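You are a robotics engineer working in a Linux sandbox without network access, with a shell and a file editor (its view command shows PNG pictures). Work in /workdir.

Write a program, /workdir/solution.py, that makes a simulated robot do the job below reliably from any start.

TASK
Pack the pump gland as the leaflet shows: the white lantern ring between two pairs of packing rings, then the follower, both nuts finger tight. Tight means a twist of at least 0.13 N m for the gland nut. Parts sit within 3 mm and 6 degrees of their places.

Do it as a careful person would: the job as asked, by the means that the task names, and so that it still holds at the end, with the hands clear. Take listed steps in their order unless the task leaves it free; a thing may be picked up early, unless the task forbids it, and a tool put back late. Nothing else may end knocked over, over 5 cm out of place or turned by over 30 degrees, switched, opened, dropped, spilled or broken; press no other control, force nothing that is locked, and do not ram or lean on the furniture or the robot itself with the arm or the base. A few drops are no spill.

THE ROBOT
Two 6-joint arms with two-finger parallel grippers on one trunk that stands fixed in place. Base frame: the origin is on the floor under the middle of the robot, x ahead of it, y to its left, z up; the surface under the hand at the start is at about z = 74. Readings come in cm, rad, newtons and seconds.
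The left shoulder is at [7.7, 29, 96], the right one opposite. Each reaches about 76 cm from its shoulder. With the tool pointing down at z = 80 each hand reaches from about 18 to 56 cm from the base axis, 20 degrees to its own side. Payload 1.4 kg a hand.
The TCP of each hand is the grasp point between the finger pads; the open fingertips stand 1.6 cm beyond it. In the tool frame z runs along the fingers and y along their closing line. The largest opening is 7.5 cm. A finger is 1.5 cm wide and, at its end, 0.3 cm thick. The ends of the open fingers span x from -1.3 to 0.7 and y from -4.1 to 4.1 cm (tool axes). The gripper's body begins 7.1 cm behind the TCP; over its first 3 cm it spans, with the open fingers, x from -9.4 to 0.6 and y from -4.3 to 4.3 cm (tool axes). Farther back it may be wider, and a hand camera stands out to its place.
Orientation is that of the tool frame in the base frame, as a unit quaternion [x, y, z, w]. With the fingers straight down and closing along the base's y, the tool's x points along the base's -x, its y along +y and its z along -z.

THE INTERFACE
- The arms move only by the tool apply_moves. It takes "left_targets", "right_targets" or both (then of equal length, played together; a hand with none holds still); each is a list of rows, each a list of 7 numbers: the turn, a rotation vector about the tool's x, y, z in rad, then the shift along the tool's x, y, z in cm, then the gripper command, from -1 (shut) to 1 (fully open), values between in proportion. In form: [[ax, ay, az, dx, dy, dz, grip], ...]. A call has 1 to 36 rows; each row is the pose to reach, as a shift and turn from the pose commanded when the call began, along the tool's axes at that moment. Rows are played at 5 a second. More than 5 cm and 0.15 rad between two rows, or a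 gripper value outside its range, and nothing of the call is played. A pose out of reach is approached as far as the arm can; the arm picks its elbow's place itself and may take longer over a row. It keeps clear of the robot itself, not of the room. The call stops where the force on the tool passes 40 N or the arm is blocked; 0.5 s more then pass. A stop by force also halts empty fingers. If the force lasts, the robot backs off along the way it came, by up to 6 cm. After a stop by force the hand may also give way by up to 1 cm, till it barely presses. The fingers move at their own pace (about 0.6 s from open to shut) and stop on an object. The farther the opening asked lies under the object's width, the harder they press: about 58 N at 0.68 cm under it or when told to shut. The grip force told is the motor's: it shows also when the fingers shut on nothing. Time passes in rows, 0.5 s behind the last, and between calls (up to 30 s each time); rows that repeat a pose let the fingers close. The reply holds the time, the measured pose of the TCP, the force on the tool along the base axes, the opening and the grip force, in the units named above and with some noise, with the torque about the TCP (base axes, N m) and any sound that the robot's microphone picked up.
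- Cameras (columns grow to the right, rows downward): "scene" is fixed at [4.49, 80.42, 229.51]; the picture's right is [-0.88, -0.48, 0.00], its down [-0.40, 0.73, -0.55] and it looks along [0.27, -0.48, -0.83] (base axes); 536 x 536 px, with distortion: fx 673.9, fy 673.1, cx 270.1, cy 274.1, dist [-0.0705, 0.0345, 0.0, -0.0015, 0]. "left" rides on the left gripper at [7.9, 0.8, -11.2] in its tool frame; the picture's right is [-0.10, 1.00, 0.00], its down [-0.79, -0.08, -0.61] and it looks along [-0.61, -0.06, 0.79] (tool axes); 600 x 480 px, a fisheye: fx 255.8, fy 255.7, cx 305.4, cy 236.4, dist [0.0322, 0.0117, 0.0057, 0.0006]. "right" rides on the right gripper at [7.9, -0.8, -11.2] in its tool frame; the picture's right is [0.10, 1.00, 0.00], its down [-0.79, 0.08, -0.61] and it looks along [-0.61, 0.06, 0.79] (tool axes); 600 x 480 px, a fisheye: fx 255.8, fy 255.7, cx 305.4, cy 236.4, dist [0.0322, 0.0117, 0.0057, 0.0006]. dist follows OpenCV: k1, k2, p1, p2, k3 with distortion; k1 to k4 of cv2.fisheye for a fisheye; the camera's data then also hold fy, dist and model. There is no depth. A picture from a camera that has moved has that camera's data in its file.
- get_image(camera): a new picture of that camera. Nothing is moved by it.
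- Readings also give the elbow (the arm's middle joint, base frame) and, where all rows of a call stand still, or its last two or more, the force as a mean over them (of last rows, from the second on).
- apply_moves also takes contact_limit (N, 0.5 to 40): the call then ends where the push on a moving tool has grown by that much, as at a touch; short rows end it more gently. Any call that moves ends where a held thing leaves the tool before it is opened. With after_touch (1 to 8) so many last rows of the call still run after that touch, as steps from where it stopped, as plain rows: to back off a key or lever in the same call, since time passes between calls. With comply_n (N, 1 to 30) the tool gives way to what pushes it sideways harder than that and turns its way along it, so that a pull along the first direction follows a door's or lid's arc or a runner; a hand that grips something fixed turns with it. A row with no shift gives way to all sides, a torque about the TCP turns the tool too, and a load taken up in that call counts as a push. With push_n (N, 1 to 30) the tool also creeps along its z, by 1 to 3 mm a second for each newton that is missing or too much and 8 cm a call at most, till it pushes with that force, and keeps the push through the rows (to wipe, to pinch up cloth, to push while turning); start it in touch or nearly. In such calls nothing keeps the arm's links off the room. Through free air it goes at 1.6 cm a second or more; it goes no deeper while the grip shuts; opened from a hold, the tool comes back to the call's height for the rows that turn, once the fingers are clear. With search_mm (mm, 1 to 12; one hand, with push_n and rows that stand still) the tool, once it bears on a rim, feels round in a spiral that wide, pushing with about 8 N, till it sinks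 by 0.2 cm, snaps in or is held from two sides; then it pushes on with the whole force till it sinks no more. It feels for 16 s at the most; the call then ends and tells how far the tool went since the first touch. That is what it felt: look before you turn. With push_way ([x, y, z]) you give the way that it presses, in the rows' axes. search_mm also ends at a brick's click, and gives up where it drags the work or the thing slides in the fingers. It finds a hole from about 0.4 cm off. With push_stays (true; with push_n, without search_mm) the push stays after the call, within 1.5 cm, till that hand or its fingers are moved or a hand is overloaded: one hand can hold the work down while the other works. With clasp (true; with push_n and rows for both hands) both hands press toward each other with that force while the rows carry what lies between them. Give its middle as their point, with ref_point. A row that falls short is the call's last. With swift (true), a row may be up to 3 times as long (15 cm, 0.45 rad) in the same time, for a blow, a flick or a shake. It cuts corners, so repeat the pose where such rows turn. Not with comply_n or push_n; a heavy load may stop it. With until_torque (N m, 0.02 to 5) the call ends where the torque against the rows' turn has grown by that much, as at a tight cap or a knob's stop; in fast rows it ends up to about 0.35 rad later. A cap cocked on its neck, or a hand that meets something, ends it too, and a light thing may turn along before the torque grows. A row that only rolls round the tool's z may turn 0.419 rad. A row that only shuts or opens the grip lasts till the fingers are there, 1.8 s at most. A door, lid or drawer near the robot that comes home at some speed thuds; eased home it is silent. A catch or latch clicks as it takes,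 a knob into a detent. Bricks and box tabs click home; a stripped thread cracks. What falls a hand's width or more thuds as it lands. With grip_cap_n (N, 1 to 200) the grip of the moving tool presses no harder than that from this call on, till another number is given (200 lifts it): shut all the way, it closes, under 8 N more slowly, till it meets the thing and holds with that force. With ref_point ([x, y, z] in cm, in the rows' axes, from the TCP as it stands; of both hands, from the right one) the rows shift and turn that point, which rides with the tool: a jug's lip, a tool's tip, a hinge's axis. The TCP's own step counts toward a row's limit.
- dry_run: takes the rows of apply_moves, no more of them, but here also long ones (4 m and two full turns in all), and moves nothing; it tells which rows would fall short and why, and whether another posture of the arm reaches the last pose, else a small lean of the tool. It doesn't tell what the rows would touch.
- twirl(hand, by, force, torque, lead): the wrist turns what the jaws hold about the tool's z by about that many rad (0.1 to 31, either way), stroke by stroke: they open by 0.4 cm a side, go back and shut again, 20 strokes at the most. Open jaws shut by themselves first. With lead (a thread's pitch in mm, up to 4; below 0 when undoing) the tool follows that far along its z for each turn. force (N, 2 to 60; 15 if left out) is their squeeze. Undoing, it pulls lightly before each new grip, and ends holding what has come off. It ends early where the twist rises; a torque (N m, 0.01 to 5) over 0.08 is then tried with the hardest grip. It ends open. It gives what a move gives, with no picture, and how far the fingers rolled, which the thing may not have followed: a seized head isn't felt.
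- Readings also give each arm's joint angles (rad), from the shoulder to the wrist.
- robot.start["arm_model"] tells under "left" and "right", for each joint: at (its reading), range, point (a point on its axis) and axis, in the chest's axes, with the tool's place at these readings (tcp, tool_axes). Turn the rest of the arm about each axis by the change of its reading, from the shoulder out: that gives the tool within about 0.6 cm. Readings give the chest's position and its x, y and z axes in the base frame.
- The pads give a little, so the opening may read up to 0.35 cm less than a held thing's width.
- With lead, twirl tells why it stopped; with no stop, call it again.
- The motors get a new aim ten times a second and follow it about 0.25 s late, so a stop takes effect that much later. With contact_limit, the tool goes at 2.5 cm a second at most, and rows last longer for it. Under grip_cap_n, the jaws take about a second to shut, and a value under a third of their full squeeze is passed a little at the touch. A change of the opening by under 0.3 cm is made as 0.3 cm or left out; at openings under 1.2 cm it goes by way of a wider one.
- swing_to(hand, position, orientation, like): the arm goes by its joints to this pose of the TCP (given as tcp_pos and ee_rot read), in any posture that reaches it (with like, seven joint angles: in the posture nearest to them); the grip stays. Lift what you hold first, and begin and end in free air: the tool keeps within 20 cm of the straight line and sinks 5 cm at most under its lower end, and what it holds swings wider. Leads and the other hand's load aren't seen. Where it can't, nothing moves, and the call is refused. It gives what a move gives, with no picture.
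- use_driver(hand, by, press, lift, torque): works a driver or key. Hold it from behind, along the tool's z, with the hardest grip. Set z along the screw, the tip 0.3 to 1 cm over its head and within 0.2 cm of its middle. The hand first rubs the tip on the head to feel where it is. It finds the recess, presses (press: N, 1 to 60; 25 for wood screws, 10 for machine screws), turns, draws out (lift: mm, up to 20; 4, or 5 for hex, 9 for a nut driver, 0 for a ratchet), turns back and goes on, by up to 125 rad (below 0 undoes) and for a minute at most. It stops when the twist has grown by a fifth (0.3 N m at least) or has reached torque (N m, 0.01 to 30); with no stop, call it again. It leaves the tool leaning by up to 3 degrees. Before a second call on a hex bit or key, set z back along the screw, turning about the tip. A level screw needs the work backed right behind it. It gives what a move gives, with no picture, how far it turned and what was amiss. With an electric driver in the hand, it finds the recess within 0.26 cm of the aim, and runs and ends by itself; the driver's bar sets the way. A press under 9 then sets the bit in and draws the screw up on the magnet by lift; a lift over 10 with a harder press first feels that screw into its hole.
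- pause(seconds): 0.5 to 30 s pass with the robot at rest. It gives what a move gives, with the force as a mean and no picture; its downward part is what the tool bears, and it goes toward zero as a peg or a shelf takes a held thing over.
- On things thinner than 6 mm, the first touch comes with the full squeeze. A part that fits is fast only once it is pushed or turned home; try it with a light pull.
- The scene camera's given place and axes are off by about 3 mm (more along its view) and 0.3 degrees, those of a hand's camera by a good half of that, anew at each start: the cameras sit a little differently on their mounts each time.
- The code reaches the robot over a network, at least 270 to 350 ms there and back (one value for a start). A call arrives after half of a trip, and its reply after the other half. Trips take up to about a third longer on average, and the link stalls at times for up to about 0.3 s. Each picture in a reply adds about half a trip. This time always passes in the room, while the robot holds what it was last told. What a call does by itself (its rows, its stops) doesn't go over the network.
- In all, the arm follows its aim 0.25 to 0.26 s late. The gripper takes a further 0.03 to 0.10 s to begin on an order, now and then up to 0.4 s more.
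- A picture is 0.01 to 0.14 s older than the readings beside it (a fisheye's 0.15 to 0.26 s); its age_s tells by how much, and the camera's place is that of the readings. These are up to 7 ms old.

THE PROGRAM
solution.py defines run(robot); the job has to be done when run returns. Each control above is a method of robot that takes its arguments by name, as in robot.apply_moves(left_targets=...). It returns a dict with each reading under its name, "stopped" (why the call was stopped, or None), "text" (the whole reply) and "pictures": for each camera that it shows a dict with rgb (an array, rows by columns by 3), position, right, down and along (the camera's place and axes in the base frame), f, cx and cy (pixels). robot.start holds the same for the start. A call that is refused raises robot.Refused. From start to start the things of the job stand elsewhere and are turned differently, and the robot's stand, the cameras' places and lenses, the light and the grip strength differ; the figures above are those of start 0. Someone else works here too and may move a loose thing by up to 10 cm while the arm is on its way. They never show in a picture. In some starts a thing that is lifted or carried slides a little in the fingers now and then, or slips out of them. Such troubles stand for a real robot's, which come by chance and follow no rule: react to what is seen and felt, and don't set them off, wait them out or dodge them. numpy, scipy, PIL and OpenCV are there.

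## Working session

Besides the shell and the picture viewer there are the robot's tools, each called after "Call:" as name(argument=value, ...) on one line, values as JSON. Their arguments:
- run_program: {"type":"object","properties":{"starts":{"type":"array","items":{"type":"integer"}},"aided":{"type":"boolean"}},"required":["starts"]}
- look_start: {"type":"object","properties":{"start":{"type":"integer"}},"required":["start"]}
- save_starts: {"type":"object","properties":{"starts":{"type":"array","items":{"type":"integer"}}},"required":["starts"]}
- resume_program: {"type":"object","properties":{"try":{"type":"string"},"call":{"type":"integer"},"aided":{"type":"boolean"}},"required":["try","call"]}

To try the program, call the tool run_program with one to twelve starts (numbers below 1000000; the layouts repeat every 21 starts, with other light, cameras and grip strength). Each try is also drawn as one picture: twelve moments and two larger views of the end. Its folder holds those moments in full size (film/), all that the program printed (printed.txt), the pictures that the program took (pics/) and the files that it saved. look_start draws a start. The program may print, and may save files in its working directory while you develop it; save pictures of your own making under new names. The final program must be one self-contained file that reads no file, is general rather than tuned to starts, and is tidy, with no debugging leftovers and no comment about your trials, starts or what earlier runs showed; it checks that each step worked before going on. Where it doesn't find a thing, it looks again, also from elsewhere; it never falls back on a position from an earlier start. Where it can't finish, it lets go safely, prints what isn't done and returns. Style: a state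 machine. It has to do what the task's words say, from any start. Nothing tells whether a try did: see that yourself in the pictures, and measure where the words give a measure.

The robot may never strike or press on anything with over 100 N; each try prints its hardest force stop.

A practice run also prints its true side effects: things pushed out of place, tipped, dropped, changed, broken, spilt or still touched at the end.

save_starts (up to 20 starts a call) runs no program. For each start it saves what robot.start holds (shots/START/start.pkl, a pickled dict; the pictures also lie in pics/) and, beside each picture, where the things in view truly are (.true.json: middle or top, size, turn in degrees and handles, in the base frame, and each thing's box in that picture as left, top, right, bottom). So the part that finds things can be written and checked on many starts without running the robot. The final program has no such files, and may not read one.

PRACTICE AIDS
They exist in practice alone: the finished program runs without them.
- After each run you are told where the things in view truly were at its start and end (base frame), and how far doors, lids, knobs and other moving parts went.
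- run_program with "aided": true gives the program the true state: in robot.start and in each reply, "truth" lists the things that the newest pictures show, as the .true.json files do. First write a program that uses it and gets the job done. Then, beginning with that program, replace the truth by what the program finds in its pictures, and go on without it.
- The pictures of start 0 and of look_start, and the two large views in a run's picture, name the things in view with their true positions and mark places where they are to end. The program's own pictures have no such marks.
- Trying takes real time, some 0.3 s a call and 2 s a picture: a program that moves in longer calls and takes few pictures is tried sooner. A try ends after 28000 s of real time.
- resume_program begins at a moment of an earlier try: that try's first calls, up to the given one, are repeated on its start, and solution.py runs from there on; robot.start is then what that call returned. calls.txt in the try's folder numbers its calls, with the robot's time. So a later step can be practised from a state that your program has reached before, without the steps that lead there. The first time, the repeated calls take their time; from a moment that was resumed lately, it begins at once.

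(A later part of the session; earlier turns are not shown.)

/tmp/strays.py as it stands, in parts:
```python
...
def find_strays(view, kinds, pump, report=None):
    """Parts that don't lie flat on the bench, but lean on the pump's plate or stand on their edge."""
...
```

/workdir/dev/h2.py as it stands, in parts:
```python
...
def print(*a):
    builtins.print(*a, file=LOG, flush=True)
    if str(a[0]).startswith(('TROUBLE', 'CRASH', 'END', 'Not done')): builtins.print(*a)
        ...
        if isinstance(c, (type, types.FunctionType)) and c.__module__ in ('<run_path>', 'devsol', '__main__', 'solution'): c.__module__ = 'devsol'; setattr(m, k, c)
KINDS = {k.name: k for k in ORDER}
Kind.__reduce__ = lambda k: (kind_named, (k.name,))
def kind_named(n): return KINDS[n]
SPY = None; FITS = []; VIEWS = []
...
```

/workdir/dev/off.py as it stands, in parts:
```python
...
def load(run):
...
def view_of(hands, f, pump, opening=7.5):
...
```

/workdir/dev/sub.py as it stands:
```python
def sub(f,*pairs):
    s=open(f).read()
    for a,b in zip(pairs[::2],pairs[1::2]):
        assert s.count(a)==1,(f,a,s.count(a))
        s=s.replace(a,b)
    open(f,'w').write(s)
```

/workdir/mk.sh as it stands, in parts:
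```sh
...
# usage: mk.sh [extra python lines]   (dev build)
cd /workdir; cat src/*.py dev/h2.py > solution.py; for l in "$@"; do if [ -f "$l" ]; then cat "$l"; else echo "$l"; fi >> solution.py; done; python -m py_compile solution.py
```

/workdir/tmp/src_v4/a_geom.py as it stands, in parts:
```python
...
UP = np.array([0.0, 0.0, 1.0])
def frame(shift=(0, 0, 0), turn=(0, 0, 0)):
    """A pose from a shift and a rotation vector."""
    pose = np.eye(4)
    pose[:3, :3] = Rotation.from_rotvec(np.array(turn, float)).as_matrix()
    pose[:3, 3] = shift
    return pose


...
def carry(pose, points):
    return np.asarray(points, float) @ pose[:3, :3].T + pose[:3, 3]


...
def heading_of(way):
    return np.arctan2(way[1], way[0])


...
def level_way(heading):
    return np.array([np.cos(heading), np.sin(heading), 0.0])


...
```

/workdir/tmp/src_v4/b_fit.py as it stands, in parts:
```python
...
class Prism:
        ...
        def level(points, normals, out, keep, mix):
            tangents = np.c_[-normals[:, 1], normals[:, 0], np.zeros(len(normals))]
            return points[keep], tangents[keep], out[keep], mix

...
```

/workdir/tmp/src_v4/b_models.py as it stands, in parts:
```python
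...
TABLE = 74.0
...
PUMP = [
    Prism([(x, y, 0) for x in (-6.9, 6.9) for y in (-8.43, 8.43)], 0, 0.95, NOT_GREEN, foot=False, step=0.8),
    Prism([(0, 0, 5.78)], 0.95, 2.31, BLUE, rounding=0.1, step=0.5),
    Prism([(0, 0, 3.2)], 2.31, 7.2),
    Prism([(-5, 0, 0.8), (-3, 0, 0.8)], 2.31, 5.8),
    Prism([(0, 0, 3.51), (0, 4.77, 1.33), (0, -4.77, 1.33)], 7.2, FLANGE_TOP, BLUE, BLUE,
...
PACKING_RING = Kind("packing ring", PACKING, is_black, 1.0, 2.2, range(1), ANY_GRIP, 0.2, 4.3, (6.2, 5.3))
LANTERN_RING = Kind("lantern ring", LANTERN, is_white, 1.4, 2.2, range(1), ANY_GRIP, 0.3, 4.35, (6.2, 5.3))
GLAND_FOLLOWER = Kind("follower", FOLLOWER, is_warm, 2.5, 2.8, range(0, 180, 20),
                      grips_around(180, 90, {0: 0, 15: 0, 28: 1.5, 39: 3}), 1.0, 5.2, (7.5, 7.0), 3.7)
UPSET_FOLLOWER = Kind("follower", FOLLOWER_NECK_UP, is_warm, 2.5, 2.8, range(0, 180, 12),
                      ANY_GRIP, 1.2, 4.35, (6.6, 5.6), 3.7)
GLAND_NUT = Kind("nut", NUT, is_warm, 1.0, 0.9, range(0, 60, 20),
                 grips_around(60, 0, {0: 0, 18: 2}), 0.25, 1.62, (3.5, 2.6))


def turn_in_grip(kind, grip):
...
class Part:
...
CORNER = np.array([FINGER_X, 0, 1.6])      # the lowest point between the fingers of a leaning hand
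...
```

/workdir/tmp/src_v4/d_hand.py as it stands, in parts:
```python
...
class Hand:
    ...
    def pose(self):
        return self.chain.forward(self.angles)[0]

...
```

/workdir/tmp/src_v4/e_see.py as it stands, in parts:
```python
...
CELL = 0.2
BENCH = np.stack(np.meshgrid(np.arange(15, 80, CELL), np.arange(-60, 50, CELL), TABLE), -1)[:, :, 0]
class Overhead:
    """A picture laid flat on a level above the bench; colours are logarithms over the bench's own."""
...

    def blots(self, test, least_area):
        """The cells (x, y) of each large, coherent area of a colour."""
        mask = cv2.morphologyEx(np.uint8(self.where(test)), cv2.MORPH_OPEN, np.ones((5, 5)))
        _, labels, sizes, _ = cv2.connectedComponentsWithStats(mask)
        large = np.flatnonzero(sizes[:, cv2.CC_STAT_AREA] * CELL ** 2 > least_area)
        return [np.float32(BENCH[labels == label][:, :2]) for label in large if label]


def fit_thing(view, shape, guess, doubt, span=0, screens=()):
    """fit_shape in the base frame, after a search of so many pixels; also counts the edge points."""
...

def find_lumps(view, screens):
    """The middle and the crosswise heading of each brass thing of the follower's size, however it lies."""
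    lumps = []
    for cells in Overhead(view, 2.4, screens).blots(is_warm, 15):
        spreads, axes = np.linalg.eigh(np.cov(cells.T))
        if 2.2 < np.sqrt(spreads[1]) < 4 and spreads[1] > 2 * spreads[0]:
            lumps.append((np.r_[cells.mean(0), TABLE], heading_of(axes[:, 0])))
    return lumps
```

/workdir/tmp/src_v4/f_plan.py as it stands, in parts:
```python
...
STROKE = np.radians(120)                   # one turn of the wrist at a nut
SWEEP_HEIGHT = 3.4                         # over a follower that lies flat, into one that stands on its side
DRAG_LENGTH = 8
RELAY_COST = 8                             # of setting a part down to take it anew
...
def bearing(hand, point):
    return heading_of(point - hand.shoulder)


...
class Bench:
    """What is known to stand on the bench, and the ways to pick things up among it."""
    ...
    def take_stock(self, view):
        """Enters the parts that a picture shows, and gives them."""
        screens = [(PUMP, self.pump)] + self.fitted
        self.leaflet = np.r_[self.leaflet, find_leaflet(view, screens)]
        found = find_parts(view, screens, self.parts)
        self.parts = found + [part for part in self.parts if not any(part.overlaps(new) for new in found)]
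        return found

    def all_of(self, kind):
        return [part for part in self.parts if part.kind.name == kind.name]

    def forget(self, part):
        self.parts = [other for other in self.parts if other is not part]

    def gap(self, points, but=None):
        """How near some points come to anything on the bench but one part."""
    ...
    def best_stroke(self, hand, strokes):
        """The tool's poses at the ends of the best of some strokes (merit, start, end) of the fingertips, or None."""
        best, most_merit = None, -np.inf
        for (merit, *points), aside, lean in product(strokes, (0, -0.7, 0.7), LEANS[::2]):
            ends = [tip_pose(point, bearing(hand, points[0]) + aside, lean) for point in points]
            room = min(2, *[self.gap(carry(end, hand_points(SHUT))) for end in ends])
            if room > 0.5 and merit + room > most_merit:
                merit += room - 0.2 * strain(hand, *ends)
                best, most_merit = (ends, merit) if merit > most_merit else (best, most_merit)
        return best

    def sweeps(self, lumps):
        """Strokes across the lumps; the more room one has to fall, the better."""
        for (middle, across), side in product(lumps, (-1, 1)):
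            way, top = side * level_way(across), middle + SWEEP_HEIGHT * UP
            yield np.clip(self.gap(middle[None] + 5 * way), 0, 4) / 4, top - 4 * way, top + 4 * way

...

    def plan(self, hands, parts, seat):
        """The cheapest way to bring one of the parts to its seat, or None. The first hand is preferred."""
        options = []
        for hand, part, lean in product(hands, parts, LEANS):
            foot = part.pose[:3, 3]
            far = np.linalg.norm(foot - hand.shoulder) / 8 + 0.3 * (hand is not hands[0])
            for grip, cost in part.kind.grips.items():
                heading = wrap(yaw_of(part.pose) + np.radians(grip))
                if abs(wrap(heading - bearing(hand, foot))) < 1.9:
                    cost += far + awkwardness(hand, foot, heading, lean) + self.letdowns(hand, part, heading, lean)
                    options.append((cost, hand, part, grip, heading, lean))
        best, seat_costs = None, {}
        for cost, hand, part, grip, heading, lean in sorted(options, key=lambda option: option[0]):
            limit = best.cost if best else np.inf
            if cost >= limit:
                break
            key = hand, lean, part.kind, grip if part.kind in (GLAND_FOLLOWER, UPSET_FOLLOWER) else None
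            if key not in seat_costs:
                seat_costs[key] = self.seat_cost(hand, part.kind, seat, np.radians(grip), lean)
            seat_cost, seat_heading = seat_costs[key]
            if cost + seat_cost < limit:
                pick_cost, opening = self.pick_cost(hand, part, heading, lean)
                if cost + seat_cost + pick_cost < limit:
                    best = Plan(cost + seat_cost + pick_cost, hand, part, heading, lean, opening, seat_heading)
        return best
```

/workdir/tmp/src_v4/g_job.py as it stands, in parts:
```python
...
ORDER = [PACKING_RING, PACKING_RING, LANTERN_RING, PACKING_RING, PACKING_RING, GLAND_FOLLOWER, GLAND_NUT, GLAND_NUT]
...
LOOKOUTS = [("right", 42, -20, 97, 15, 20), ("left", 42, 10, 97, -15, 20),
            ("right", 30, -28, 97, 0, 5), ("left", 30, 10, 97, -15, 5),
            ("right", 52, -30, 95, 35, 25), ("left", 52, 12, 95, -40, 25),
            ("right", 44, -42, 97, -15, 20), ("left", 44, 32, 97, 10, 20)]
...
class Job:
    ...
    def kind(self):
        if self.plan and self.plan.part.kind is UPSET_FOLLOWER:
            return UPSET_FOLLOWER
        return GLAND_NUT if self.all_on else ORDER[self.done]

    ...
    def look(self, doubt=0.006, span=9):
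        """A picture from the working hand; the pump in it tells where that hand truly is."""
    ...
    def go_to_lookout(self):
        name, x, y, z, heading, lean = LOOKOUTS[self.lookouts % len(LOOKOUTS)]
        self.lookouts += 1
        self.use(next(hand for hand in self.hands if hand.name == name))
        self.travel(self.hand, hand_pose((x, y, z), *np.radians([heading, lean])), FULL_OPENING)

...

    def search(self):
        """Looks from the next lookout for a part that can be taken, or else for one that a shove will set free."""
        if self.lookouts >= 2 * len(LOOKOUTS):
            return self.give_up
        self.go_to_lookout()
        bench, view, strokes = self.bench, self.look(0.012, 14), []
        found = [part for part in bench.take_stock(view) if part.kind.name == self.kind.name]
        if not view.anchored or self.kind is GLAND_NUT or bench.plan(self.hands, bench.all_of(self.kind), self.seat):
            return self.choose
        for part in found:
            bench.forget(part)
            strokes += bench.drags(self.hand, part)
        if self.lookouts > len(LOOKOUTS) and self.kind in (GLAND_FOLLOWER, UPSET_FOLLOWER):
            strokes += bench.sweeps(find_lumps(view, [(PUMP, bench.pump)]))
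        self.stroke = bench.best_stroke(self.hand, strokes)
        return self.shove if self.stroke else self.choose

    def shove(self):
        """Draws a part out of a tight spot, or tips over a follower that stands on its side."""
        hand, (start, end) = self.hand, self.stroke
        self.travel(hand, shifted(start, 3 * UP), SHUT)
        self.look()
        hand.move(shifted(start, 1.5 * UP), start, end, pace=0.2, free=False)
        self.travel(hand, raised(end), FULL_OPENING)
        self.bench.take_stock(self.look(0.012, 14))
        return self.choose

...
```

View /workdir/tmp/a.png

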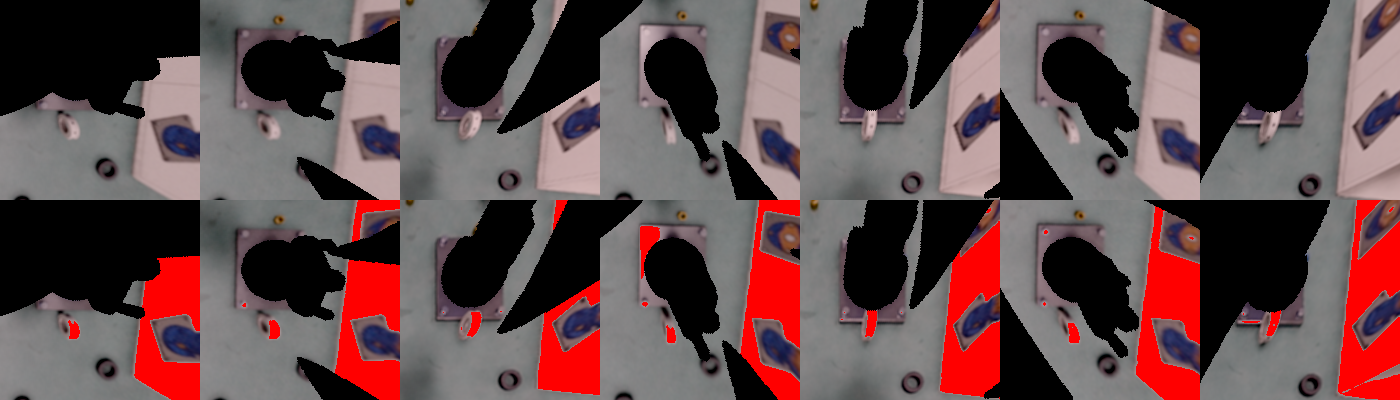

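```bash
cd /workdir && cat > /tmp/e.py <<'EOF'
exec(open('dev/sub.py').read())
s=open('src/e_see.py').read()
old=s[s.index('def find_lumps('):]
sub('src/e_see.py',
'''    def blots(self, test, least_area):
        """The cells (x, y) of each large, coherent area of a colour."""
''','''    def blots(self, test, least_area, most_area=np.inf):
        """The cells (x, y) of each coherent area of a colour."""
''',
'''        large = np.flatnonzero(sizes[:, cv2.CC_STAT_AREA] * CELL ** 2 > least_area)
        return [np.float32(BENCH[labels == label][:, :2]) for label in large if label]
''','''        return [np.float32(BENCH[labels == label][:, :2]) for label, cells in enumerate(sizes[:, cv2.CC_STAT_AREA])
                if label and least_area < cells * CELL ** 2 < most_area]
''',
old,'''def find_strays(view, kind, pump, level, guesses_at, doubt):
    """Parts in some other pose than flat on the bench, sought at each blot of their colour on a level."""
    screens, found = [(PUMP[1:], pump)], []
    for cells in Overhead(view, level, screens).blots(kind.colour, 0.3 * kind.radius ** 2, 12 * kind.radius ** 2):
        guesses = guesses_at(np.r_[cells.mean(0), TABLE])
        for span, keep in ((13, 3), (6, 1)):
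            fits = [(fit_thing(view, each.kind.shape, each.pose, doubt, span, screens), each.kind) for each in guesses]
            fits.sort(key=lambda pair: -pair[0].share)
            guesses = [Part(kind, fit.pose) for fit, kind in fits[:keep]]
        if fits[0][0].share > 0.68 and fits[0][0].count > 60:
            found += guesses
    return found


def find_askew(view, kind, pump):
    """Parts that lean on the pump's plate."""
    def guesses_at(middle):
        return [Part(each, frame(middle + 0.5 * UP, yaw * UP))
                for each in KINDS if each.name == kind.name for yaw in np.radians(each.trial_yaws)]

    found = find_strays(view, kind, pump, kind.height + 0.3, guesses_at, [1, 1, 0.3, 0.2, 0.2, 0.3])
    return [part for part in found if np.linalg.norm((part.pose - pump)[:2, 3]) < 16]


def find_standing(view, kind, pump):
    """The middle of each part that stands on its edge, and the heading across it."""
    def guesses_at(middle):
        facing, edge = heading_of(view.eye[:3, 3] - middle), frame((0, 0, 0.97 * kind.radius), (0, np.pi / 2, 0))
        return [Part(kind, frame(middle, (facing + aside) * UP) @ edge @ frame(-kind.height / 2 * UP, np.pi / 6 * UP))
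                for aside in np.radians(range(-90, 91, 15))]

    if kind is not GLAND_FOLLOWER:
        found = find_strays(view, kind, pump, 1.5 * kind.radius, guesses_at, [0.5, 0.5, 0.8, 0.2, 0.2, 0.03])
        return [(np.r_[carry(part.pose, kind.height / 2 * UP)[:2], TABLE], heading_of(part.pose[:3, 2]))
                for part in found if abs(part.pose[2, 2]) < 0.5]
    lumps = []
    for cells in Overhead(view, 2.4, [(PUMP, pump)]).blots(is_warm, 15):
        spreads, axes = np.linalg.eigh(np.cov(cells.T))
        if 2.2 < np.sqrt(spreads[1]) < 4 and spreads[1] > 2 * spreads[0]:
            lumps.append((np.r_[cells.mean(0), TABLE], heading_of(axes[:, 0])))
    return lumps
''')
sub('src/b_models.py','''0.25, 1.62, (3.5, 2.6))
''','''0.25, 1.62, (3.5, 2.6))
KINDS = [GLAND_FOLLOWER, UPSET_FOLLOWER, LANTERN_RING, PACKING_RING, GLAND_NUT]
''')
s=open('src/f_plan.py').read()
old=s[s.index('    def sweeps(self'):s.index('    def plan(self')]
sub('src/f_plan.py','if room > 0.5 and merit','if room > 0.3 and merit',
'''SWEEP_HEIGHT = 3.4                         # over a follower that lies flat, into one that stands on its side
''','''SWEEP_HEIGHT = 3.4                         # over any part that lies flat
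''',
old,'''    def sweeps(self, kind, standing):
        """Strokes across parts that stand on their edge; the more room one has to fall, the better."""
        for (middle, across), side, run_up in product(standing, (-1, 1), (4, 2.4)):
            way, top = side * level_way(across), middle + min(SWEEP_HEIGHT, 1.5 * kind.radius) * UP
            room = np.clip(self.gap(middle + np.outer((3, 5), way)), 0, 4)
            yield 0.7 * room + 0.3 * run_up, top - run_up * way, top + 4 * way

    def drags(self, hand, part):
        """Strokes that draw a part by its bore; the nearer and the more in the open they end, the better."""
        mouth = carry(part.pose, part.kind.height * UP)
        corners = carry(part.pose, np.vstack([prism.corners for prism in part.kind.shape]))
        for aside in np.radians(range(-120, 121, 15)):
            shift = -DRAG_LENGTH * level_way(bearing(hand, mouth) + aside)
            gaps = [self.gap(corners + share * shift) for share in (0.25, 0.5, 0.75, 1)]
            for depth in (min(1, part.kind.height - 0.25), 0.5) if min(gaps) > -0.2 else ():
                yield min(gaps[-1], 5) + 4 * (np.cos(aside) + depth), mouth - depth * UP, mouth - depth * UP + shift

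''')
s=open('src/g_job.py').read()
old=s[s.index('    def search(self'):s.index('        self.stroke = bench.best_stroke')]
sub('src/g_job.py',old,'''    def search(self):
        """Looks from the next lookout for a part that can be taken, or else for one that a shove will set free."""
        if self.lookouts >= 3 * len(LOOKOUTS):
            return self.give_up
        self.go_to_lookout()
        bench, view, strokes = self.bench, self.look(0.012, 14), []
        found = [part for part in bench.take_stock(view) if part.kind.name == self.kind.name]
        if not view.anchored or bench.plan(self.hands, bench.all_of(self.kind), self.seat):
            return self.choose
        if self.lookouts > len(LOOKOUTS):
            found += find_askew(view, self.kind, bench.pump)
            strokes += bench.sweeps(self.kind, find_standing(view, self.kind, bench.pump))
        for part in found if self.kind is not GLAND_NUT else ():
            bench.forget(part)
            strokes += bench.drags(self.hand, part)
''','or tips over a follower that stands on its side.','or tips over one that stands on its edge.')
sub('dev/h2.py',"KINDS = {k.name: k for k in ORDER}","NAMED = {k.name: k for k in ORDER}","return KINDS[n]","return NAMED[n]")
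EOF
python /tmp/e.py; cat > /tmp/t.py <<'EOF'
exec(open('/workdir/dev/off.py').read())
import time
hands,shots=load('042_start334'); pump=frame((54,-20,74),0.02*UP)
for n in (84,86,90,94,98,102,106,110,114):
    h,v,fit=view_of(hands,shots[n],pump); t=time.time()
    b=Bench(); b.pump=pump; b.take_stock(v)
    S=find_standing(v,LANTERN_RING,pump); A=find_askew(v,LANTERN_RING,pump)
    st=b.best_stroke(h,list(b.sweeps(LANTERN_RING,S)))
    print(n,h.name,[(m[:2].round(1).tolist(),round(np.degrees(a))) for m,a in S],[(p.pose[:3,3].round(1).tolist(),round(np.degrees(np.arccos(p.pose[2,2])))) for p in A],st and [carry(e,CORNER).round(1).tolist() for e in st],'%.1fs'%(time.time()-t))
EOF
python /tmp/t.py | cut -c1-260
```

```text
84 right [([52.3, -9.1], 176)] [] [[56.1, -9.3, 77.3], [48.1, -8.7, 77.3]] 1.2s
86 right [([52.7, -8.8], 180)] [] [[56.5, -8.7, 77.3], [48.5, -8.7, 77.3]] 2.4s
90 left [([52.7, -8.9], 176), ([81.0, 37.6], 126), ([79.6, 45.2], -87)] [([53.6, -10.5, 74.4], 34)] [[56.5, -9.1, 77.3], [48.5, -8.5, 77.3]] 4.1s
94 right [([81.2, 35.2], -43)] [] None 2.0s
98 left [([52.2, -8.6], 168), ([79.6, 42.5], -76)] [] [[55.9, -9.3, 77.3], [48.1, -7.6, 77.3]] 1.5s
102 right [] [] None 2.8s
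106 left [([52.8, -9.7], 174)] [] [[56.7, -10.0, 77.3], [48.7, -9.2, 77.3]] 1.6s
110 right [([52.7, -8.5], 175)] [] [[56.5, -8.8, 77.3], [48.5, -8.1, 77.3]] 3.2s
114 left [([52.9, -9.5], 175), ([52.4, -8.5], 176)] [] [[56.3, -8.6, 77.3], [48.3, -8.1, 77.3]] 1.8s
```

```bash
cd /workdir && ls && wc -l src/*.py && cmp solution.py tmp/final_v4.py && echo same && cat mk.sh && cat dev/hook.py
```

```text
__pycache__
dev
mk.sh
pics
runs
shots
solution.py
src
start0
tmp
tools_mont.py
  115 src/a_geom.py
  223 src/b_fit.py
  153 src/b_models.py
   66 src/c_kin.py
  217 src/d_hand.py
  142 src/e_see.py
  192 src/f_plan.py
  614 src/g_job.py
 1722 total
same
#!/bin/bash
# usage: mk.sh [extra python lines]   (dev build)
cd /workdir; cat src/*.py dev/h2.py > solution.py; for l in "$@"; do if [ -f "$l" ]; then cat "$l"; else echo "$l"; fi >> solution.py; done; python -m py_compile solution.py
_shove = Job.shove
def shove(self):
    a, b = self.stroke
    T = lambda: [(t['name'][:9], t['centre'], t['yaw'], t['tilt']) for t in SPY.truth if self.kind.name.split()[0] in t['name'] and 'centre' in t and np.linalg.norm(np.array(t['centre'])[:2] - carry(a, CORNER)[:2]) < 11]
    builtins.print('SHOVE', self.kind.name, self.hand.name, carry(a, CORNER), carry(b, CORNER), 'lean %.0f' % np.degrees(np.arccos(-a[2, 2])), T())
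    s = _shove(self)
    builtins.print('   after', T(), [p.pose[:2, 3] for p in self.bench.all_of(self.kind)])
    self.shoved = getattr(self, 'shoved', set()) | {self.done}
    return s
Job.shove = shove
```

```bash
cd /workdir && cat src/e_see.py
```

```text
# ------------------------------------------------------------ finding things

CELL = 0.2
BENCH = np.stack(np.meshgrid(np.arange(15, 80, CELL), np.arange(-60, 50, CELL), TABLE), -1)[:, :, 0]


class Overhead:
    """A picture laid flat on a level above the bench; colours are logarithms over the bench's own."""

    def __init__(self, view, height, screens=()):
        points = BENCH + height * UP
        pixels = np.float32(view.project(carry(inverse(view.eye), points)))
        covered = np.zeros_like(view.blocked)
        for shape, pose in screens:
            for prism in shape:
                view.cover(covered, carry(inverse(view.eye) @ pose, prism.corners))
        steep = unit(view.eye[:3, 3] - points)[..., 2] > 0.3
        self.seen = steep & view.sees(pixels) & (cv2.remap(covered, pixels, None, cv2.INTER_NEAREST) == 0)
        colours = np.log(np.maximum(cv2.blur(view.sample(pixels), (3, 3)), 0) + 4)
        if self.seen.any():
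            colours -= np.median(colours[self.seen], axis=0)
        self.colours = colours.transpose(2, 0, 1)

    def where(self, test):
        return test(*self.colours) & self.seen

    def patches(self, test, radius, most=9, shyness=0.7):
        """The middles of round patches of a colour, best first; shyness counts against crowded ones."""
        reach = int((radius + 2.5) / CELL)
        away = np.hypot(*np.mgrid[-reach:reach + 1, -reach:reach + 1]) * CELL
        inside, around = away <= radius, (away > radius + 1.5) & (away <= radius + 2.5)
        filled = cv2.filter2D(np.float32(self.where(test)), -1, inside / inside.sum())
        crowded = cv2.filter2D(np.float32(self.seen & ~is_bench(*self.colours)), -1, around / around.sum())
        score = filled - shyness * crowded
        found = []
        while score.max() > 0.2 and len(found) < most:
            found.append(BENCH[np.unravel_index(score.argmax(), score.shape)])
            score[np.linalg.norm(BENCH - found[-1], axis=-1) < 1.5 * radius + 0.5] = 0
        return found

    def blots(self, test, least_area, most_area=np.inf):
        """The cells (x, y) of each coherent area of a colour."""
        mask = cv2.morphologyEx(np.uint8(self.where(test)), cv2.MORPH_OPEN, np.ones((5, 5)))
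        _, labels, sizes, _ = cv2.connectedComponentsWithStats(mask)
        return [np.float32(BENCH[labels == label][:, :2]) for label, cells in enumerate(sizes[:, cv2.CC_STAT_AREA])
                if label and least_area < cells * CELL ** 2 < most_area]


def fit_thing(view, shape, guess, doubt, span=0, screens=()):
    """fit_shape in the base frame, after a search of so many pixels; also counts the edge points."""
    to_camera = inverse(view.eye)
    guess, screens = to_camera @ guess, [(other, to_camera @ pose) for other, pose in screens]
    start = search_shape(view, shape, guess, span, screens) if span else None
    reaches = [reach for reach in (16, 12, 8, 6) if reach < span] + [4, 3, 2, 2]
    pose, share = fit_shape(view, shape, guess, doubt, reaches, screens, start)
    return Fit(view.eye @ pose, share, len(visible_edges(view, shape, pose, screens)[0]))


def find_pump(view, hand):
    """The pump's pose as a picture shows it, with its x away from the robot, or None."""
    free = np.diag(np.square([5, 5, 0, 0, 0, 0.5]))
    guesses = [frame(middle, yaw * UP) for middle in Overhead(view, 3.5).patches(is_blue, 5, 2, 0)
               for yaw in np.radians([-60, -30, 0, 30, 60, 90])]
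    fits = [fit_thing(view, PUMP, guess, hand.doubt_about(guess, 0.03) + free, 20) for guess in guesses]
    fits = [fit for fit in fits if fit.share > 0.68 and fit.count > 150]
    if not fits:
        return None
    seen = max(fits, key=lambda fit: fit.share).pose
    return seen @ frame(turn=np.pi * UP * (seen[0, 0] < 0))


def find_parts(view, screens, known):
    """The loose parts that a picture shows lying on the bench, sought by their colours and where they were."""
    found = []
    doubt, span = ([1, 1, 0.2, 0.01, 0.01, 0.3], 6) if view.anchored else ([1.5, 1.5, 1.5, 0.04, 0.04, 0.3], 9)
    for kinds in ([GLAND_FOLLOWER, UPSET_FOLLOWER], [LANTERN_RING], [PACKING_RING], [GLAND_NUT]):
        others = screens + [(part.kind.shape, part.pose) for part in found]
        middles = Overhead(view, 0.8 * kinds[0].height, others).patches(kinds[0].colour, kinds[0].radius)
        places = [[Part(kind, frame(middle, yaw * UP)) for kind in kinds for yaw in np.radians(kind.trial_yaws)]
                  for middle in middles]
        for guesses in places + [[part] for part in known if part.kind in kinds]:
            fits = [(fit_thing(view, each.kind.shape, each.pose, doubt, span, others), each.kind) for each in guesses]
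            fit, kind = max(fits, key=lambda pair: pair[0].share)
            if 0.25 < fit.share < 0.62:
                nearer = frame((*fit.pose[:2, 3], TABLE), yaw_of(fit.pose) * UP)
                again = fit_thing(view, kind.shape, nearer, doubt, span, others)
                fit = again if again.share > 0.75 else fit
            part = Part(kind, fit.pose)
            if fit.share > 0.62 and fit.count > 60 and not any(part.overlaps(other) for other in found):
                found.append(part)
    return found


def find_leaflet(view, screens):
    """The corners of the outline that the leaflet's front throws on the bench."""
    blots = Overhead(view, 0, screens).blots(is_white, 60)
    return cv2.convexHull(np.vstack(blots))[:, 0] if blots else np.zeros((0, 2))


def find_strays(view, kind, pump, level, guesses_at, doubt):
    """Parts in some other pose than flat on the bench, sought at each blot of their colour on a level."""
    screens, found = [(PUMP[1:], pump)], []
    for cells in Overhead(view, level, screens).blots(kind.colour, 0.3 * kind.radius ** 2, 12 * kind.radius ** 2):
        guesses = guesses_at(np.r_[cells.mean(0), TABLE])
        for span, keep in ((13, 3), (6, 1)):
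            fits = [(fit_thing(view, each.kind.shape, each.pose, doubt, span, screens), each.kind) for each in guesses]
            fits.sort(key=lambda pair: -pair[0].share)
            guesses = [Part(kind, fit.pose) for fit, kind in fits[:keep]]
        if fits[0][0].share > 0.68 and fits[0][0].count > 60:
            found += guesses
    return found


def find_askew(view, kind, pump):
    """Parts that lean on the pump's plate."""
    def guesses_at(middle):
        return [Part(each, frame(middle + 0.5 * UP, yaw * UP))
                for each in KINDS if each.name == kind.name for yaw in np.radians(each.trial_yaws)]

    found = find_strays(view, kind, pump, kind.height + 0.3, guesses_at, [1, 1, 0.3, 0.2, 0.2, 0.3])
    return [part for part in found if np.linalg.norm((part.pose - pump)[:2, 3]) < 16]


def find_standing(view, kind, pump):
    """The middle of each part that stands on its edge, and the heading across it."""
    def guesses_at(middle):
        facing, edge = heading_of(view.eye[:3, 3] - middle), frame((0, 0, 0.97 * kind.radius), (0, np.pi / 2, 0))
        return [Part(kind, frame(middle, (facing + aside) * UP) @ edge @ frame(-kind.height / 2 * UP, np.pi / 6 * UP))
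                for aside in np.radians(range(-90, 91, 15))]

    if kind is not GLAND_FOLLOWER:
        found = find_strays(view, kind, pump, 1.5 * kind.radius, guesses_at, [0.5, 0.5, 0.8, 0.2, 0.2, 0.03])
        return [(np.r_[carry(part.pose, kind.height / 2 * UP)[:2], TABLE], heading_of(part.pose[:3, 2]))
                for part in found if abs(part.pose[2, 2]) < 0.5]
    lumps = []
    for cells in Overhead(view, 2.4, [(PUMP, pump)]).blots(is_warm, 15):
        spreads, axes = np.linalg.eigh(np.cov(cells.T))
        if 2.2 < np.sqrt(spreads[1]) < 4 and spreads[1] > 2 * spreads[0]:
            lumps.append((np.r_[cells.mean(0), TABLE], heading_of(axes[:, 0])))
    return lumps
```

```bash
cd /workdir && sed -n 1,330p src/g_job.py
```

```text
# --------------------------------------------------------- the state machine

ORDER = [PACKING_RING, PACKING_RING, LANTERN_RING, PACKING_RING, PACKING_RING, GLAND_FOLLOWER, GLAND_NUT, GLAND_NUT]
NUT_DOWN = 10.48                           # the height of a nut's foot just over the follower
GRIP_FORCE, FIRM_GRIP_FORCE = 30, 60
SNUG, TIGHT = 0.3, 0.43                    # N m over the arm's own friction
TIGHTENING_STEP = np.radians(7)
TIPPING_LEAN = np.radians(55)
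EASY_BEND = 0.7
ON_STUD = [0.03, 0.03, 0.15, 0.005, 0.005, 0.25]     # how well the pose of a nut on its stud is known
MOST_TROUBLES, MOST_CHOICES, MOST_VISITS = 40, 150, 12
MOST_TURNS = 12 * 2 * np.pi
PITCH = 0.15
STIR_WAYS = np.pi * np.array([0, 1, 0.5, 1.5])
AIMS = [0, -0.15, 0.15, -0.3, 0.3]         # for try after try, along the line of sight, where the camera judges worst

# Places to look from: hand, x, y, z, heading and lean in degrees.
LOOKOUTS = [("right", 42, -20, 97, 15, 20), ("left", 42, 10, 97, -15, 20),
            ("right", 30, -28, 97, 0, 5), ("left", 30, 10, 97, -15, 5),
            ("right", 52, -30, 95, 35, 25), ("left", 52, 12, 95, -40, 25),
            ("right", 44, -42, 97, -15, 20), ("left", 44, 32, 97, 10, 20)]


@dataclass
class Nut:
    """A nut that has been put on a stud."""
    plan: Plan
    pose: np.ndarray
    drag: float = 0.0      # the twist that the arm reads while the nut still runs free
    twist: float = 0.0     # over the drag, where its tightening ended
    turned: float = 0.0    # since the hand came to it
    seen: bool = True      # when the hand last came to it


class Job:
    """Each state is a method that does one step, checks it, and gives the next state."""

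    def __init__(self, robot):
        self.hands = [Hand(robot, "right"), Hand(robot, "left")]
        self.bench = Bench()
        self.done = self.troubles = self.setbacks = self.lookouts = self.choices = 0
        self.plan = self.held = self.stroke = None
        self.nuts, self.stood_fast = {}, []

    @property
    def hand(self):
        return self.hands[0]

    @property
    def all_on(self):
        return self.done == len(ORDER)

    @property
    def kind(self):
        if self.plan and self.plan.part.kind is UPSET_FOLLOWER:
            return UPSET_FOLLOWER
        return GLAND_NUT if self.all_on else ORDER[self.done]

    @property
    def side(self):
        """Which stud is in work."""
        return 1 if self.done < len(ORDER) - 1 or len(self.stood_fast) % 2 else -1

    @property
    def nut(self):
        return self.nuts.get(self.side)

    @property
    def seat(self):
        """Where the part in work goes on: the top of the shaft or of a stud."""
        return self.bench.pump @ frame((0, STUD_Y * self.side, STUD_TOP) if self.kind is GLAND_NUT else SHAFT_TOP * UP)

    # Moving and looking.

    def use(self, hand):
        """Makes a hand the working one, with the other out of its way."""
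        if hand is not self.hand:
            self.park(self.hand)
            self.hands.reverse()
            hand.rest()

    def park(self, hand):
        side = np.sign(hand.shoulder[1])
        self.travel(hand, hand_pose((27, 40 * side, 101), 0.35 * side, 0.1))

    def rise(self, hand):
        """Straight up to the travel height."""
        start, bend = hand.pose, min(EASY_BEND, hand.angles[ELBOW])
        lift = (raised(start) - start)[:3, 3]
        if lift[2] > 1.5:
            poses = [shifted(start, share * lift) for share in (0.2, 0.5, 1)]
            hand.follow([hand.chain.solve(pose, hand.angles, bend)[0] for pose in poses])

    def travel(self, hand, goal, opening=None):
        """Up, and across to the goal with the fingers at an opening."""
        self.rise(hand)
        hand.wanted = opening or hand.wanted
        solve, path = partial(hand.chain.solve, bend=EASY_BEND), []
        end = solve(raised(goal))[0]
        if np.linalg.norm((goal - hand.pose)[:2, 3]) > 8:
            hand.expect(end)
        for angles in np.linspace(hand.angles, end, 5)[1:]:
            path.append(solve(raised(hand.chain.forward(angles)[0]), angles)[0])
        hand.follow(path + [solve(goal, end)[0]])

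    def look(self, doubt=0.006, span=9):
        """A picture from the working hand; the pump in it tells where that hand truly is."""
        hand, pump = self.hand, self.bench.pump
        view = hand.picture()
        screens = self.bench.fitted + [(part.kind.shape, part.pose) for part in self.bench.parts]
        screens += [(NUT, nut.pose) for nut in self.nuts.values()]
        if self.held is not None:
            screens.append((self.kind.shape, hand.pose @ self.held))
        fit = fit_thing(view, PUMP, pump, hand.doubt_about(pump, doubt), span, screens)
        over_pump = np.linalg.norm((hand.pose - pump)[:2, 3]) < 8
        enough, plenty = (0.4, 0.45) if over_pump else (0.55, 0.66)
        for shift, wanted in [(0 * UP, 0.65)] + [(way, plenty) for way in (*np.eye(3), *-np.eye(3)) if over_pump]:
            if fit.share < wanted:
                wider = fit_thing(view, PUMP, shifted(pump, shift), hand.doubt_about(pump, 0.03), 40, screens)
                fit = wider if wider.share > max(plenty, fit.share + 0.08) and wider.count > 40 else fit
        if fit.share > enough and fit.count > 40:
            hand.believe(pump @ inverse(fit.pose) @ hand.pose)
            view.eye, view.anchored = hand.pose @ hand.mount, True
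        return view

    def see_part(self, view, guess, doubt, span=6):
        """The pose of the part in work, near a guess; it looks wider if it isn't right there."""
        if self.kind is not PACKING_RING:
            view.blocked = view.unlit
        shape = NUT_OVER_FOLLOWER if self.kind is GLAND_NUT and guess[2, 3] > TABLE + FLANGE_TOP else self.kind.shape
        screens = [(PUMP, self.bench.pump)]
        fit = fit_thing(view, shape, guess, doubt, span, screens)
        if fit.share < 0.62:
            wider = fit_thing(view, shape, guess, np.multiply(doubt, 3 ** np.ndim(doubt)), 17, screens)
            fit = wider if wider.share > fit.share + 0.1 else fit
        if fit.share < 0.42 or fit.count < 30:
            raise Trouble(f"the {self.kind.name} isn't where it should be")
        return fit.pose

    @property
    def holding(self):
        return self.held is not None and 0.8 < self.hand.opening / self.kind.width < 1.25

    def see_held(self):
        """The pose of the part in the fingers, in which it may have slid."""
        if not self.holding:
            raise Trouble(f"the {self.kind.name} has left the fingers")
        view = self.look()
        axes = np.kron(np.eye(2), self.held[:3, :3].T) * [0.12, 0.04, 0.12, 0.02, 0.05, 0.02]
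        pose = self.see_part(view, self.hand.pose @ self.held, axes @ axes.T)
        self.held = inverse(self.hand.pose) @ pose
        return pose

    def tool_for(self, foot, heading=None):
        """The tool's pose that has the held part upright with its foot at a point; with no heading, over its seat."""
        tool = hand_pose((0, 0, 0), self.plan.seat_heading if heading is None else heading, self.plan.lean)
        part = tool @ self.held
        turn = np.cross(part[:3, 2], UP)
        if self.kind is GLAND_FOLLOWER and heading is None:
            turn[2] = wrap(yaw_of(self.bench.pump) - yaw_of(part), np.pi)
        tool = frame(turn=turn) @ tool
        return shifted(tool, foot - (tool @ self.held)[:3, 3])

    def outline(self, tool):
        """The corners of the held part with the tool at a pose."""
        return carry(tool @ self.held, np.vstack([prism.corners for prism in self.kind.shape]))

    def on_axis(self, height):
        """The point at a height over the bench on the shaft's or the stud's axis."""
        return self.seat[:3, 3] * (1, 1, 0) + (TABLE + height) * UP

    def lower_to(self, height):
        self.hand.move(self.tool_for(self.on_axis(height)), pace=0.2, free=False)

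    def let_go(self, by=1.5):
        self.hand.rest()
        self.hand.open_to(min(FULL_OPENING, self.hand.opening + by))
        self.held, self.hand.load = None, 0.0

    def next_part(self):
        self.done += 1
        self.lookouts = self.setbacks = 0
        self.bench.failed = []
        return self.choose

    # States.

    def begin(self):
        for hand in self.hands:
            hand.calibrate(View(hand.robot.start["pictures"][hand.name]))
        self.park(self.hands[1])
        return self.locate_pump

    def go_to_lookout(self):
        name, x, y, z, heading, lean = LOOKOUTS[self.lookouts % len(LOOKOUTS)]
        self.lookouts += 1
        self.use(next(hand for hand in self.hands if hand.name == name))
        self.travel(self.hand, hand_pose((x, y, z), *np.radians([heading, lean])), FULL_OPENING)

    def locate_pump(self):
        """The readings tell where a hand is but hardly how it is turned, so it takes both hands to place the pump."""
        sightings = {}
        while len(sightings) < 2:
            if self.lookouts >= 2 * len(LOOKOUTS):
                return self.give_up
            self.go_to_lookout()
            view = self.hand.picture()
            seen = find_pump(view, self.hand)
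            if seen is not None:
                sightings[self.hand] = view, self.hand.pose, inverse(seen) @ self.hand.pose, self.hand.angles
        read, from_pump = (np.array([sighting[i][:3, 3] for sighting in sightings.values()]) for i in (1, 2))
        turn = (heading_of(read[1] - read[0]) - heading_of(from_pump[1] - from_pump[0])) * UP
        middle = np.mean(read - carry(frame(turn=turn), from_pump), 0)
        self.bench.pump = frame((*middle[:2], TABLE), turn)
        for hand, (view, _, tool, angles) in sightings.items():
            view.eye, view.anchored = self.bench.pump @ tool @ hand.mount, True
            hand.believe(self.bench.pump @ tool, angles)
            self.bench.take_stock(view)
        self.lookouts = 0
        return self.choose

    def search(self):
        """Looks from the next lookout for a part that can be taken, or else for one that a shove will set free."""
        if self.lookouts >= 3 * len(LOOKOUTS):
            return self.give_up
        self.go_to_lookout()
        bench, view, strokes = self.bench, self.look(0.012, 14), []
        found = [part for part in bench.take_stock(view) if part.kind.name == self.kind.name]
        if not view.anchored or bench.plan(self.hands, bench.all_of(self.kind), self.seat):
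            return self.choose
        if self.lookouts > len(LOOKOUTS):
            found += find_askew(view, self.kind, bench.pump)
            strokes += bench.sweeps(self.kind, find_standing(view, self.kind, bench.pump))
        for part in found if self.kind is not GLAND_NUT else ():
            bench.forget(part)
            strokes += bench.drags(self.hand, part)
        self.stroke = bench.best_stroke(self.hand, strokes)
        return self.shove if self.stroke else self.choose

    def shove(self):
        """Draws a part out of a tight spot, or tips over one that stands on its edge."""
        hand, (start, end) = self.hand, self.stroke
        self.travel(hand, shifted(start, 3 * UP), SHUT)
        self.look()
        hand.move(shifted(start, 1.5 * UP), start, end, pace=0.2, free=False)
        self.travel(hand, raised(end), FULL_OPENING)
        self.bench.take_stock(self.look(0.012, 14))
        return self.choose

    def choose(self):
        self.choices += 1
        if self.all_on:
            return self.reach_nut
        if self.choices > MOST_CHOICES:
            return self.give_up
        self.plan = self.bench.plan(self.hands, self.bench.all_of(self.kind), self.seat)
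        return self.approach if self.plan else self.search

    def approach(self):
        plan = self.plan
        self.use(plan.hand)
        back = 20 * max(0, plan.lean - 0.55) * level_way(plan.heading)      # keeps the part in a leaning hand's view
        goal = grip_pose(self.kind, plan.part.pose[:3, 3] - back, plan.heading, plan.lean)
        self.travel(self.hand, raised(goal), plan.opening)
        found = self.bench.take_stock(self.look(0.012, 14))
        self.bench.forget(plan.part)
        same = [part for part in found if part.kind.name == self.kind.name and part.distance(plan.part) < 3]
        self.plan = self.bench.plan([self.hand], same, self.seat)
        if self.plan:
            return self.descend
        self.bench.failed.append(plan)
        return self.choose

    def descend(self):
        hand, plan, part = self.hand, self.plan, self.plan.part
        heading = plan.heading - yaw_of(part.pose)

        def goal(rise=0.0):
            return grip_pose(self.kind, part.pose[:3, 3] + rise * UP, yaw_of(part.pose) + heading, plan.lean)

        self.travel(hand, raised(goal()), plan.opening)
        hand.move(goal(6), goal(3))
        part.pose = self.see_part(self.look(), part.pose, [0.6, 0.6, 0.25, 0.015, 0.015, 0.15], 12)
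        hand.move(goal(0.35), pace=0.25)
        for leeway in (1, 1, 1.2, 1.4, 1.6):
            part.pose = self.see_part(self.look(), part.pose, [0.3, 0.3, 0.15, 0.01, 0.01, 0.1])
            error = goal()[:3, 3] - hand.pose[:3, 3]
            along, across, up = carry(frame(turn=-hand.heading * UP), error) / leeway
            if abs(along) < 0.25 and abs(across) < (0.3 if self.kind is GLAND_FOLLOWER else 0.45) and -0.2 < up < 0.2:
                return self.grasp
            hand.home_in(hand.pose[:3, 3], error)
        raise Trouble(f"the fingers don't get round the {self.kind.name}")

    def grasp(self):
        hand, part = self.hand, self.plan.part
        self.bench.forget(part)
        grip = self.plan.heading - yaw_of(part.pose)
        turn = turn_in_grip(self.kind, grip)
        hand.open_to(0, grip_cap_n=FIRM_GRIP_FORCE if self.kind is UPSET_FOLLOWER else GRIP_FORCE)
        if not 0.9 < hand.opening / self.kind.width < 1.25:
            raise Trouble(f"the fingers missed the {self.kind.name}")
        self.held, hand.load = inverse(hand.pose) @ part.pose @ frame(turn=turn * UP), self.kind.weight
        self.held[1, 3] = self.setbacks = self.lookouts = 0
        pose = self.see_part(self.look(), hand.pose @ self.held, [0.15, 0.15, 0.1, 0.02, 0.02, 0.15])
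        self.held = inverse(hand.pose) @ pose
        if can_tip_over(self.kind, grip, self.plan.lean):
            return self.tip_over
        return self.set_down if self.plan.seat_heading is None else self.align

    def tip_over(self):
        """Stands the follower on one end, a little past upright, from where it sinks onto its neck."""
        hand = self.hand
        for spot, aside in product(self.bench.free_spots(), (1.75, -1.75)):
            tool = hand_pose(spot, bearing(hand, spot) + aside, -TIPPING_LEAN)
            tool = shifted(tool, (TABLE + 0.3 - self.outline(tool)[:, 2].min()) * UP)
            away = tool @ frame(-7 * UP)
            room = np.vstack([carry(pose, hand_points(FULL_OPENING)) for pose in (tool, away)]) * (1, 1, 0) + TABLE * UP
            if self.bench.gap(room) > 3 and strain(hand, tool, away) < 1:
                break
        upright = hand_pose(spot + (TRAVEL_HEIGHT + 4) * UP, bearing(hand, spot), LEANS[0])
        self.travel(hand, upright)
        self.travel(hand, shifted(tool, 4 * UP))
        self.look()
        hand.move(shifted(tool, UP), tool, pace=0.3, free=False)
        self.let_go(FULL_OPENING)
        hand.move(away, pace=0.3, free=False)
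        self.travel(hand, upright)
        self.bench.take_stock(self.look(0.012, 14))
```

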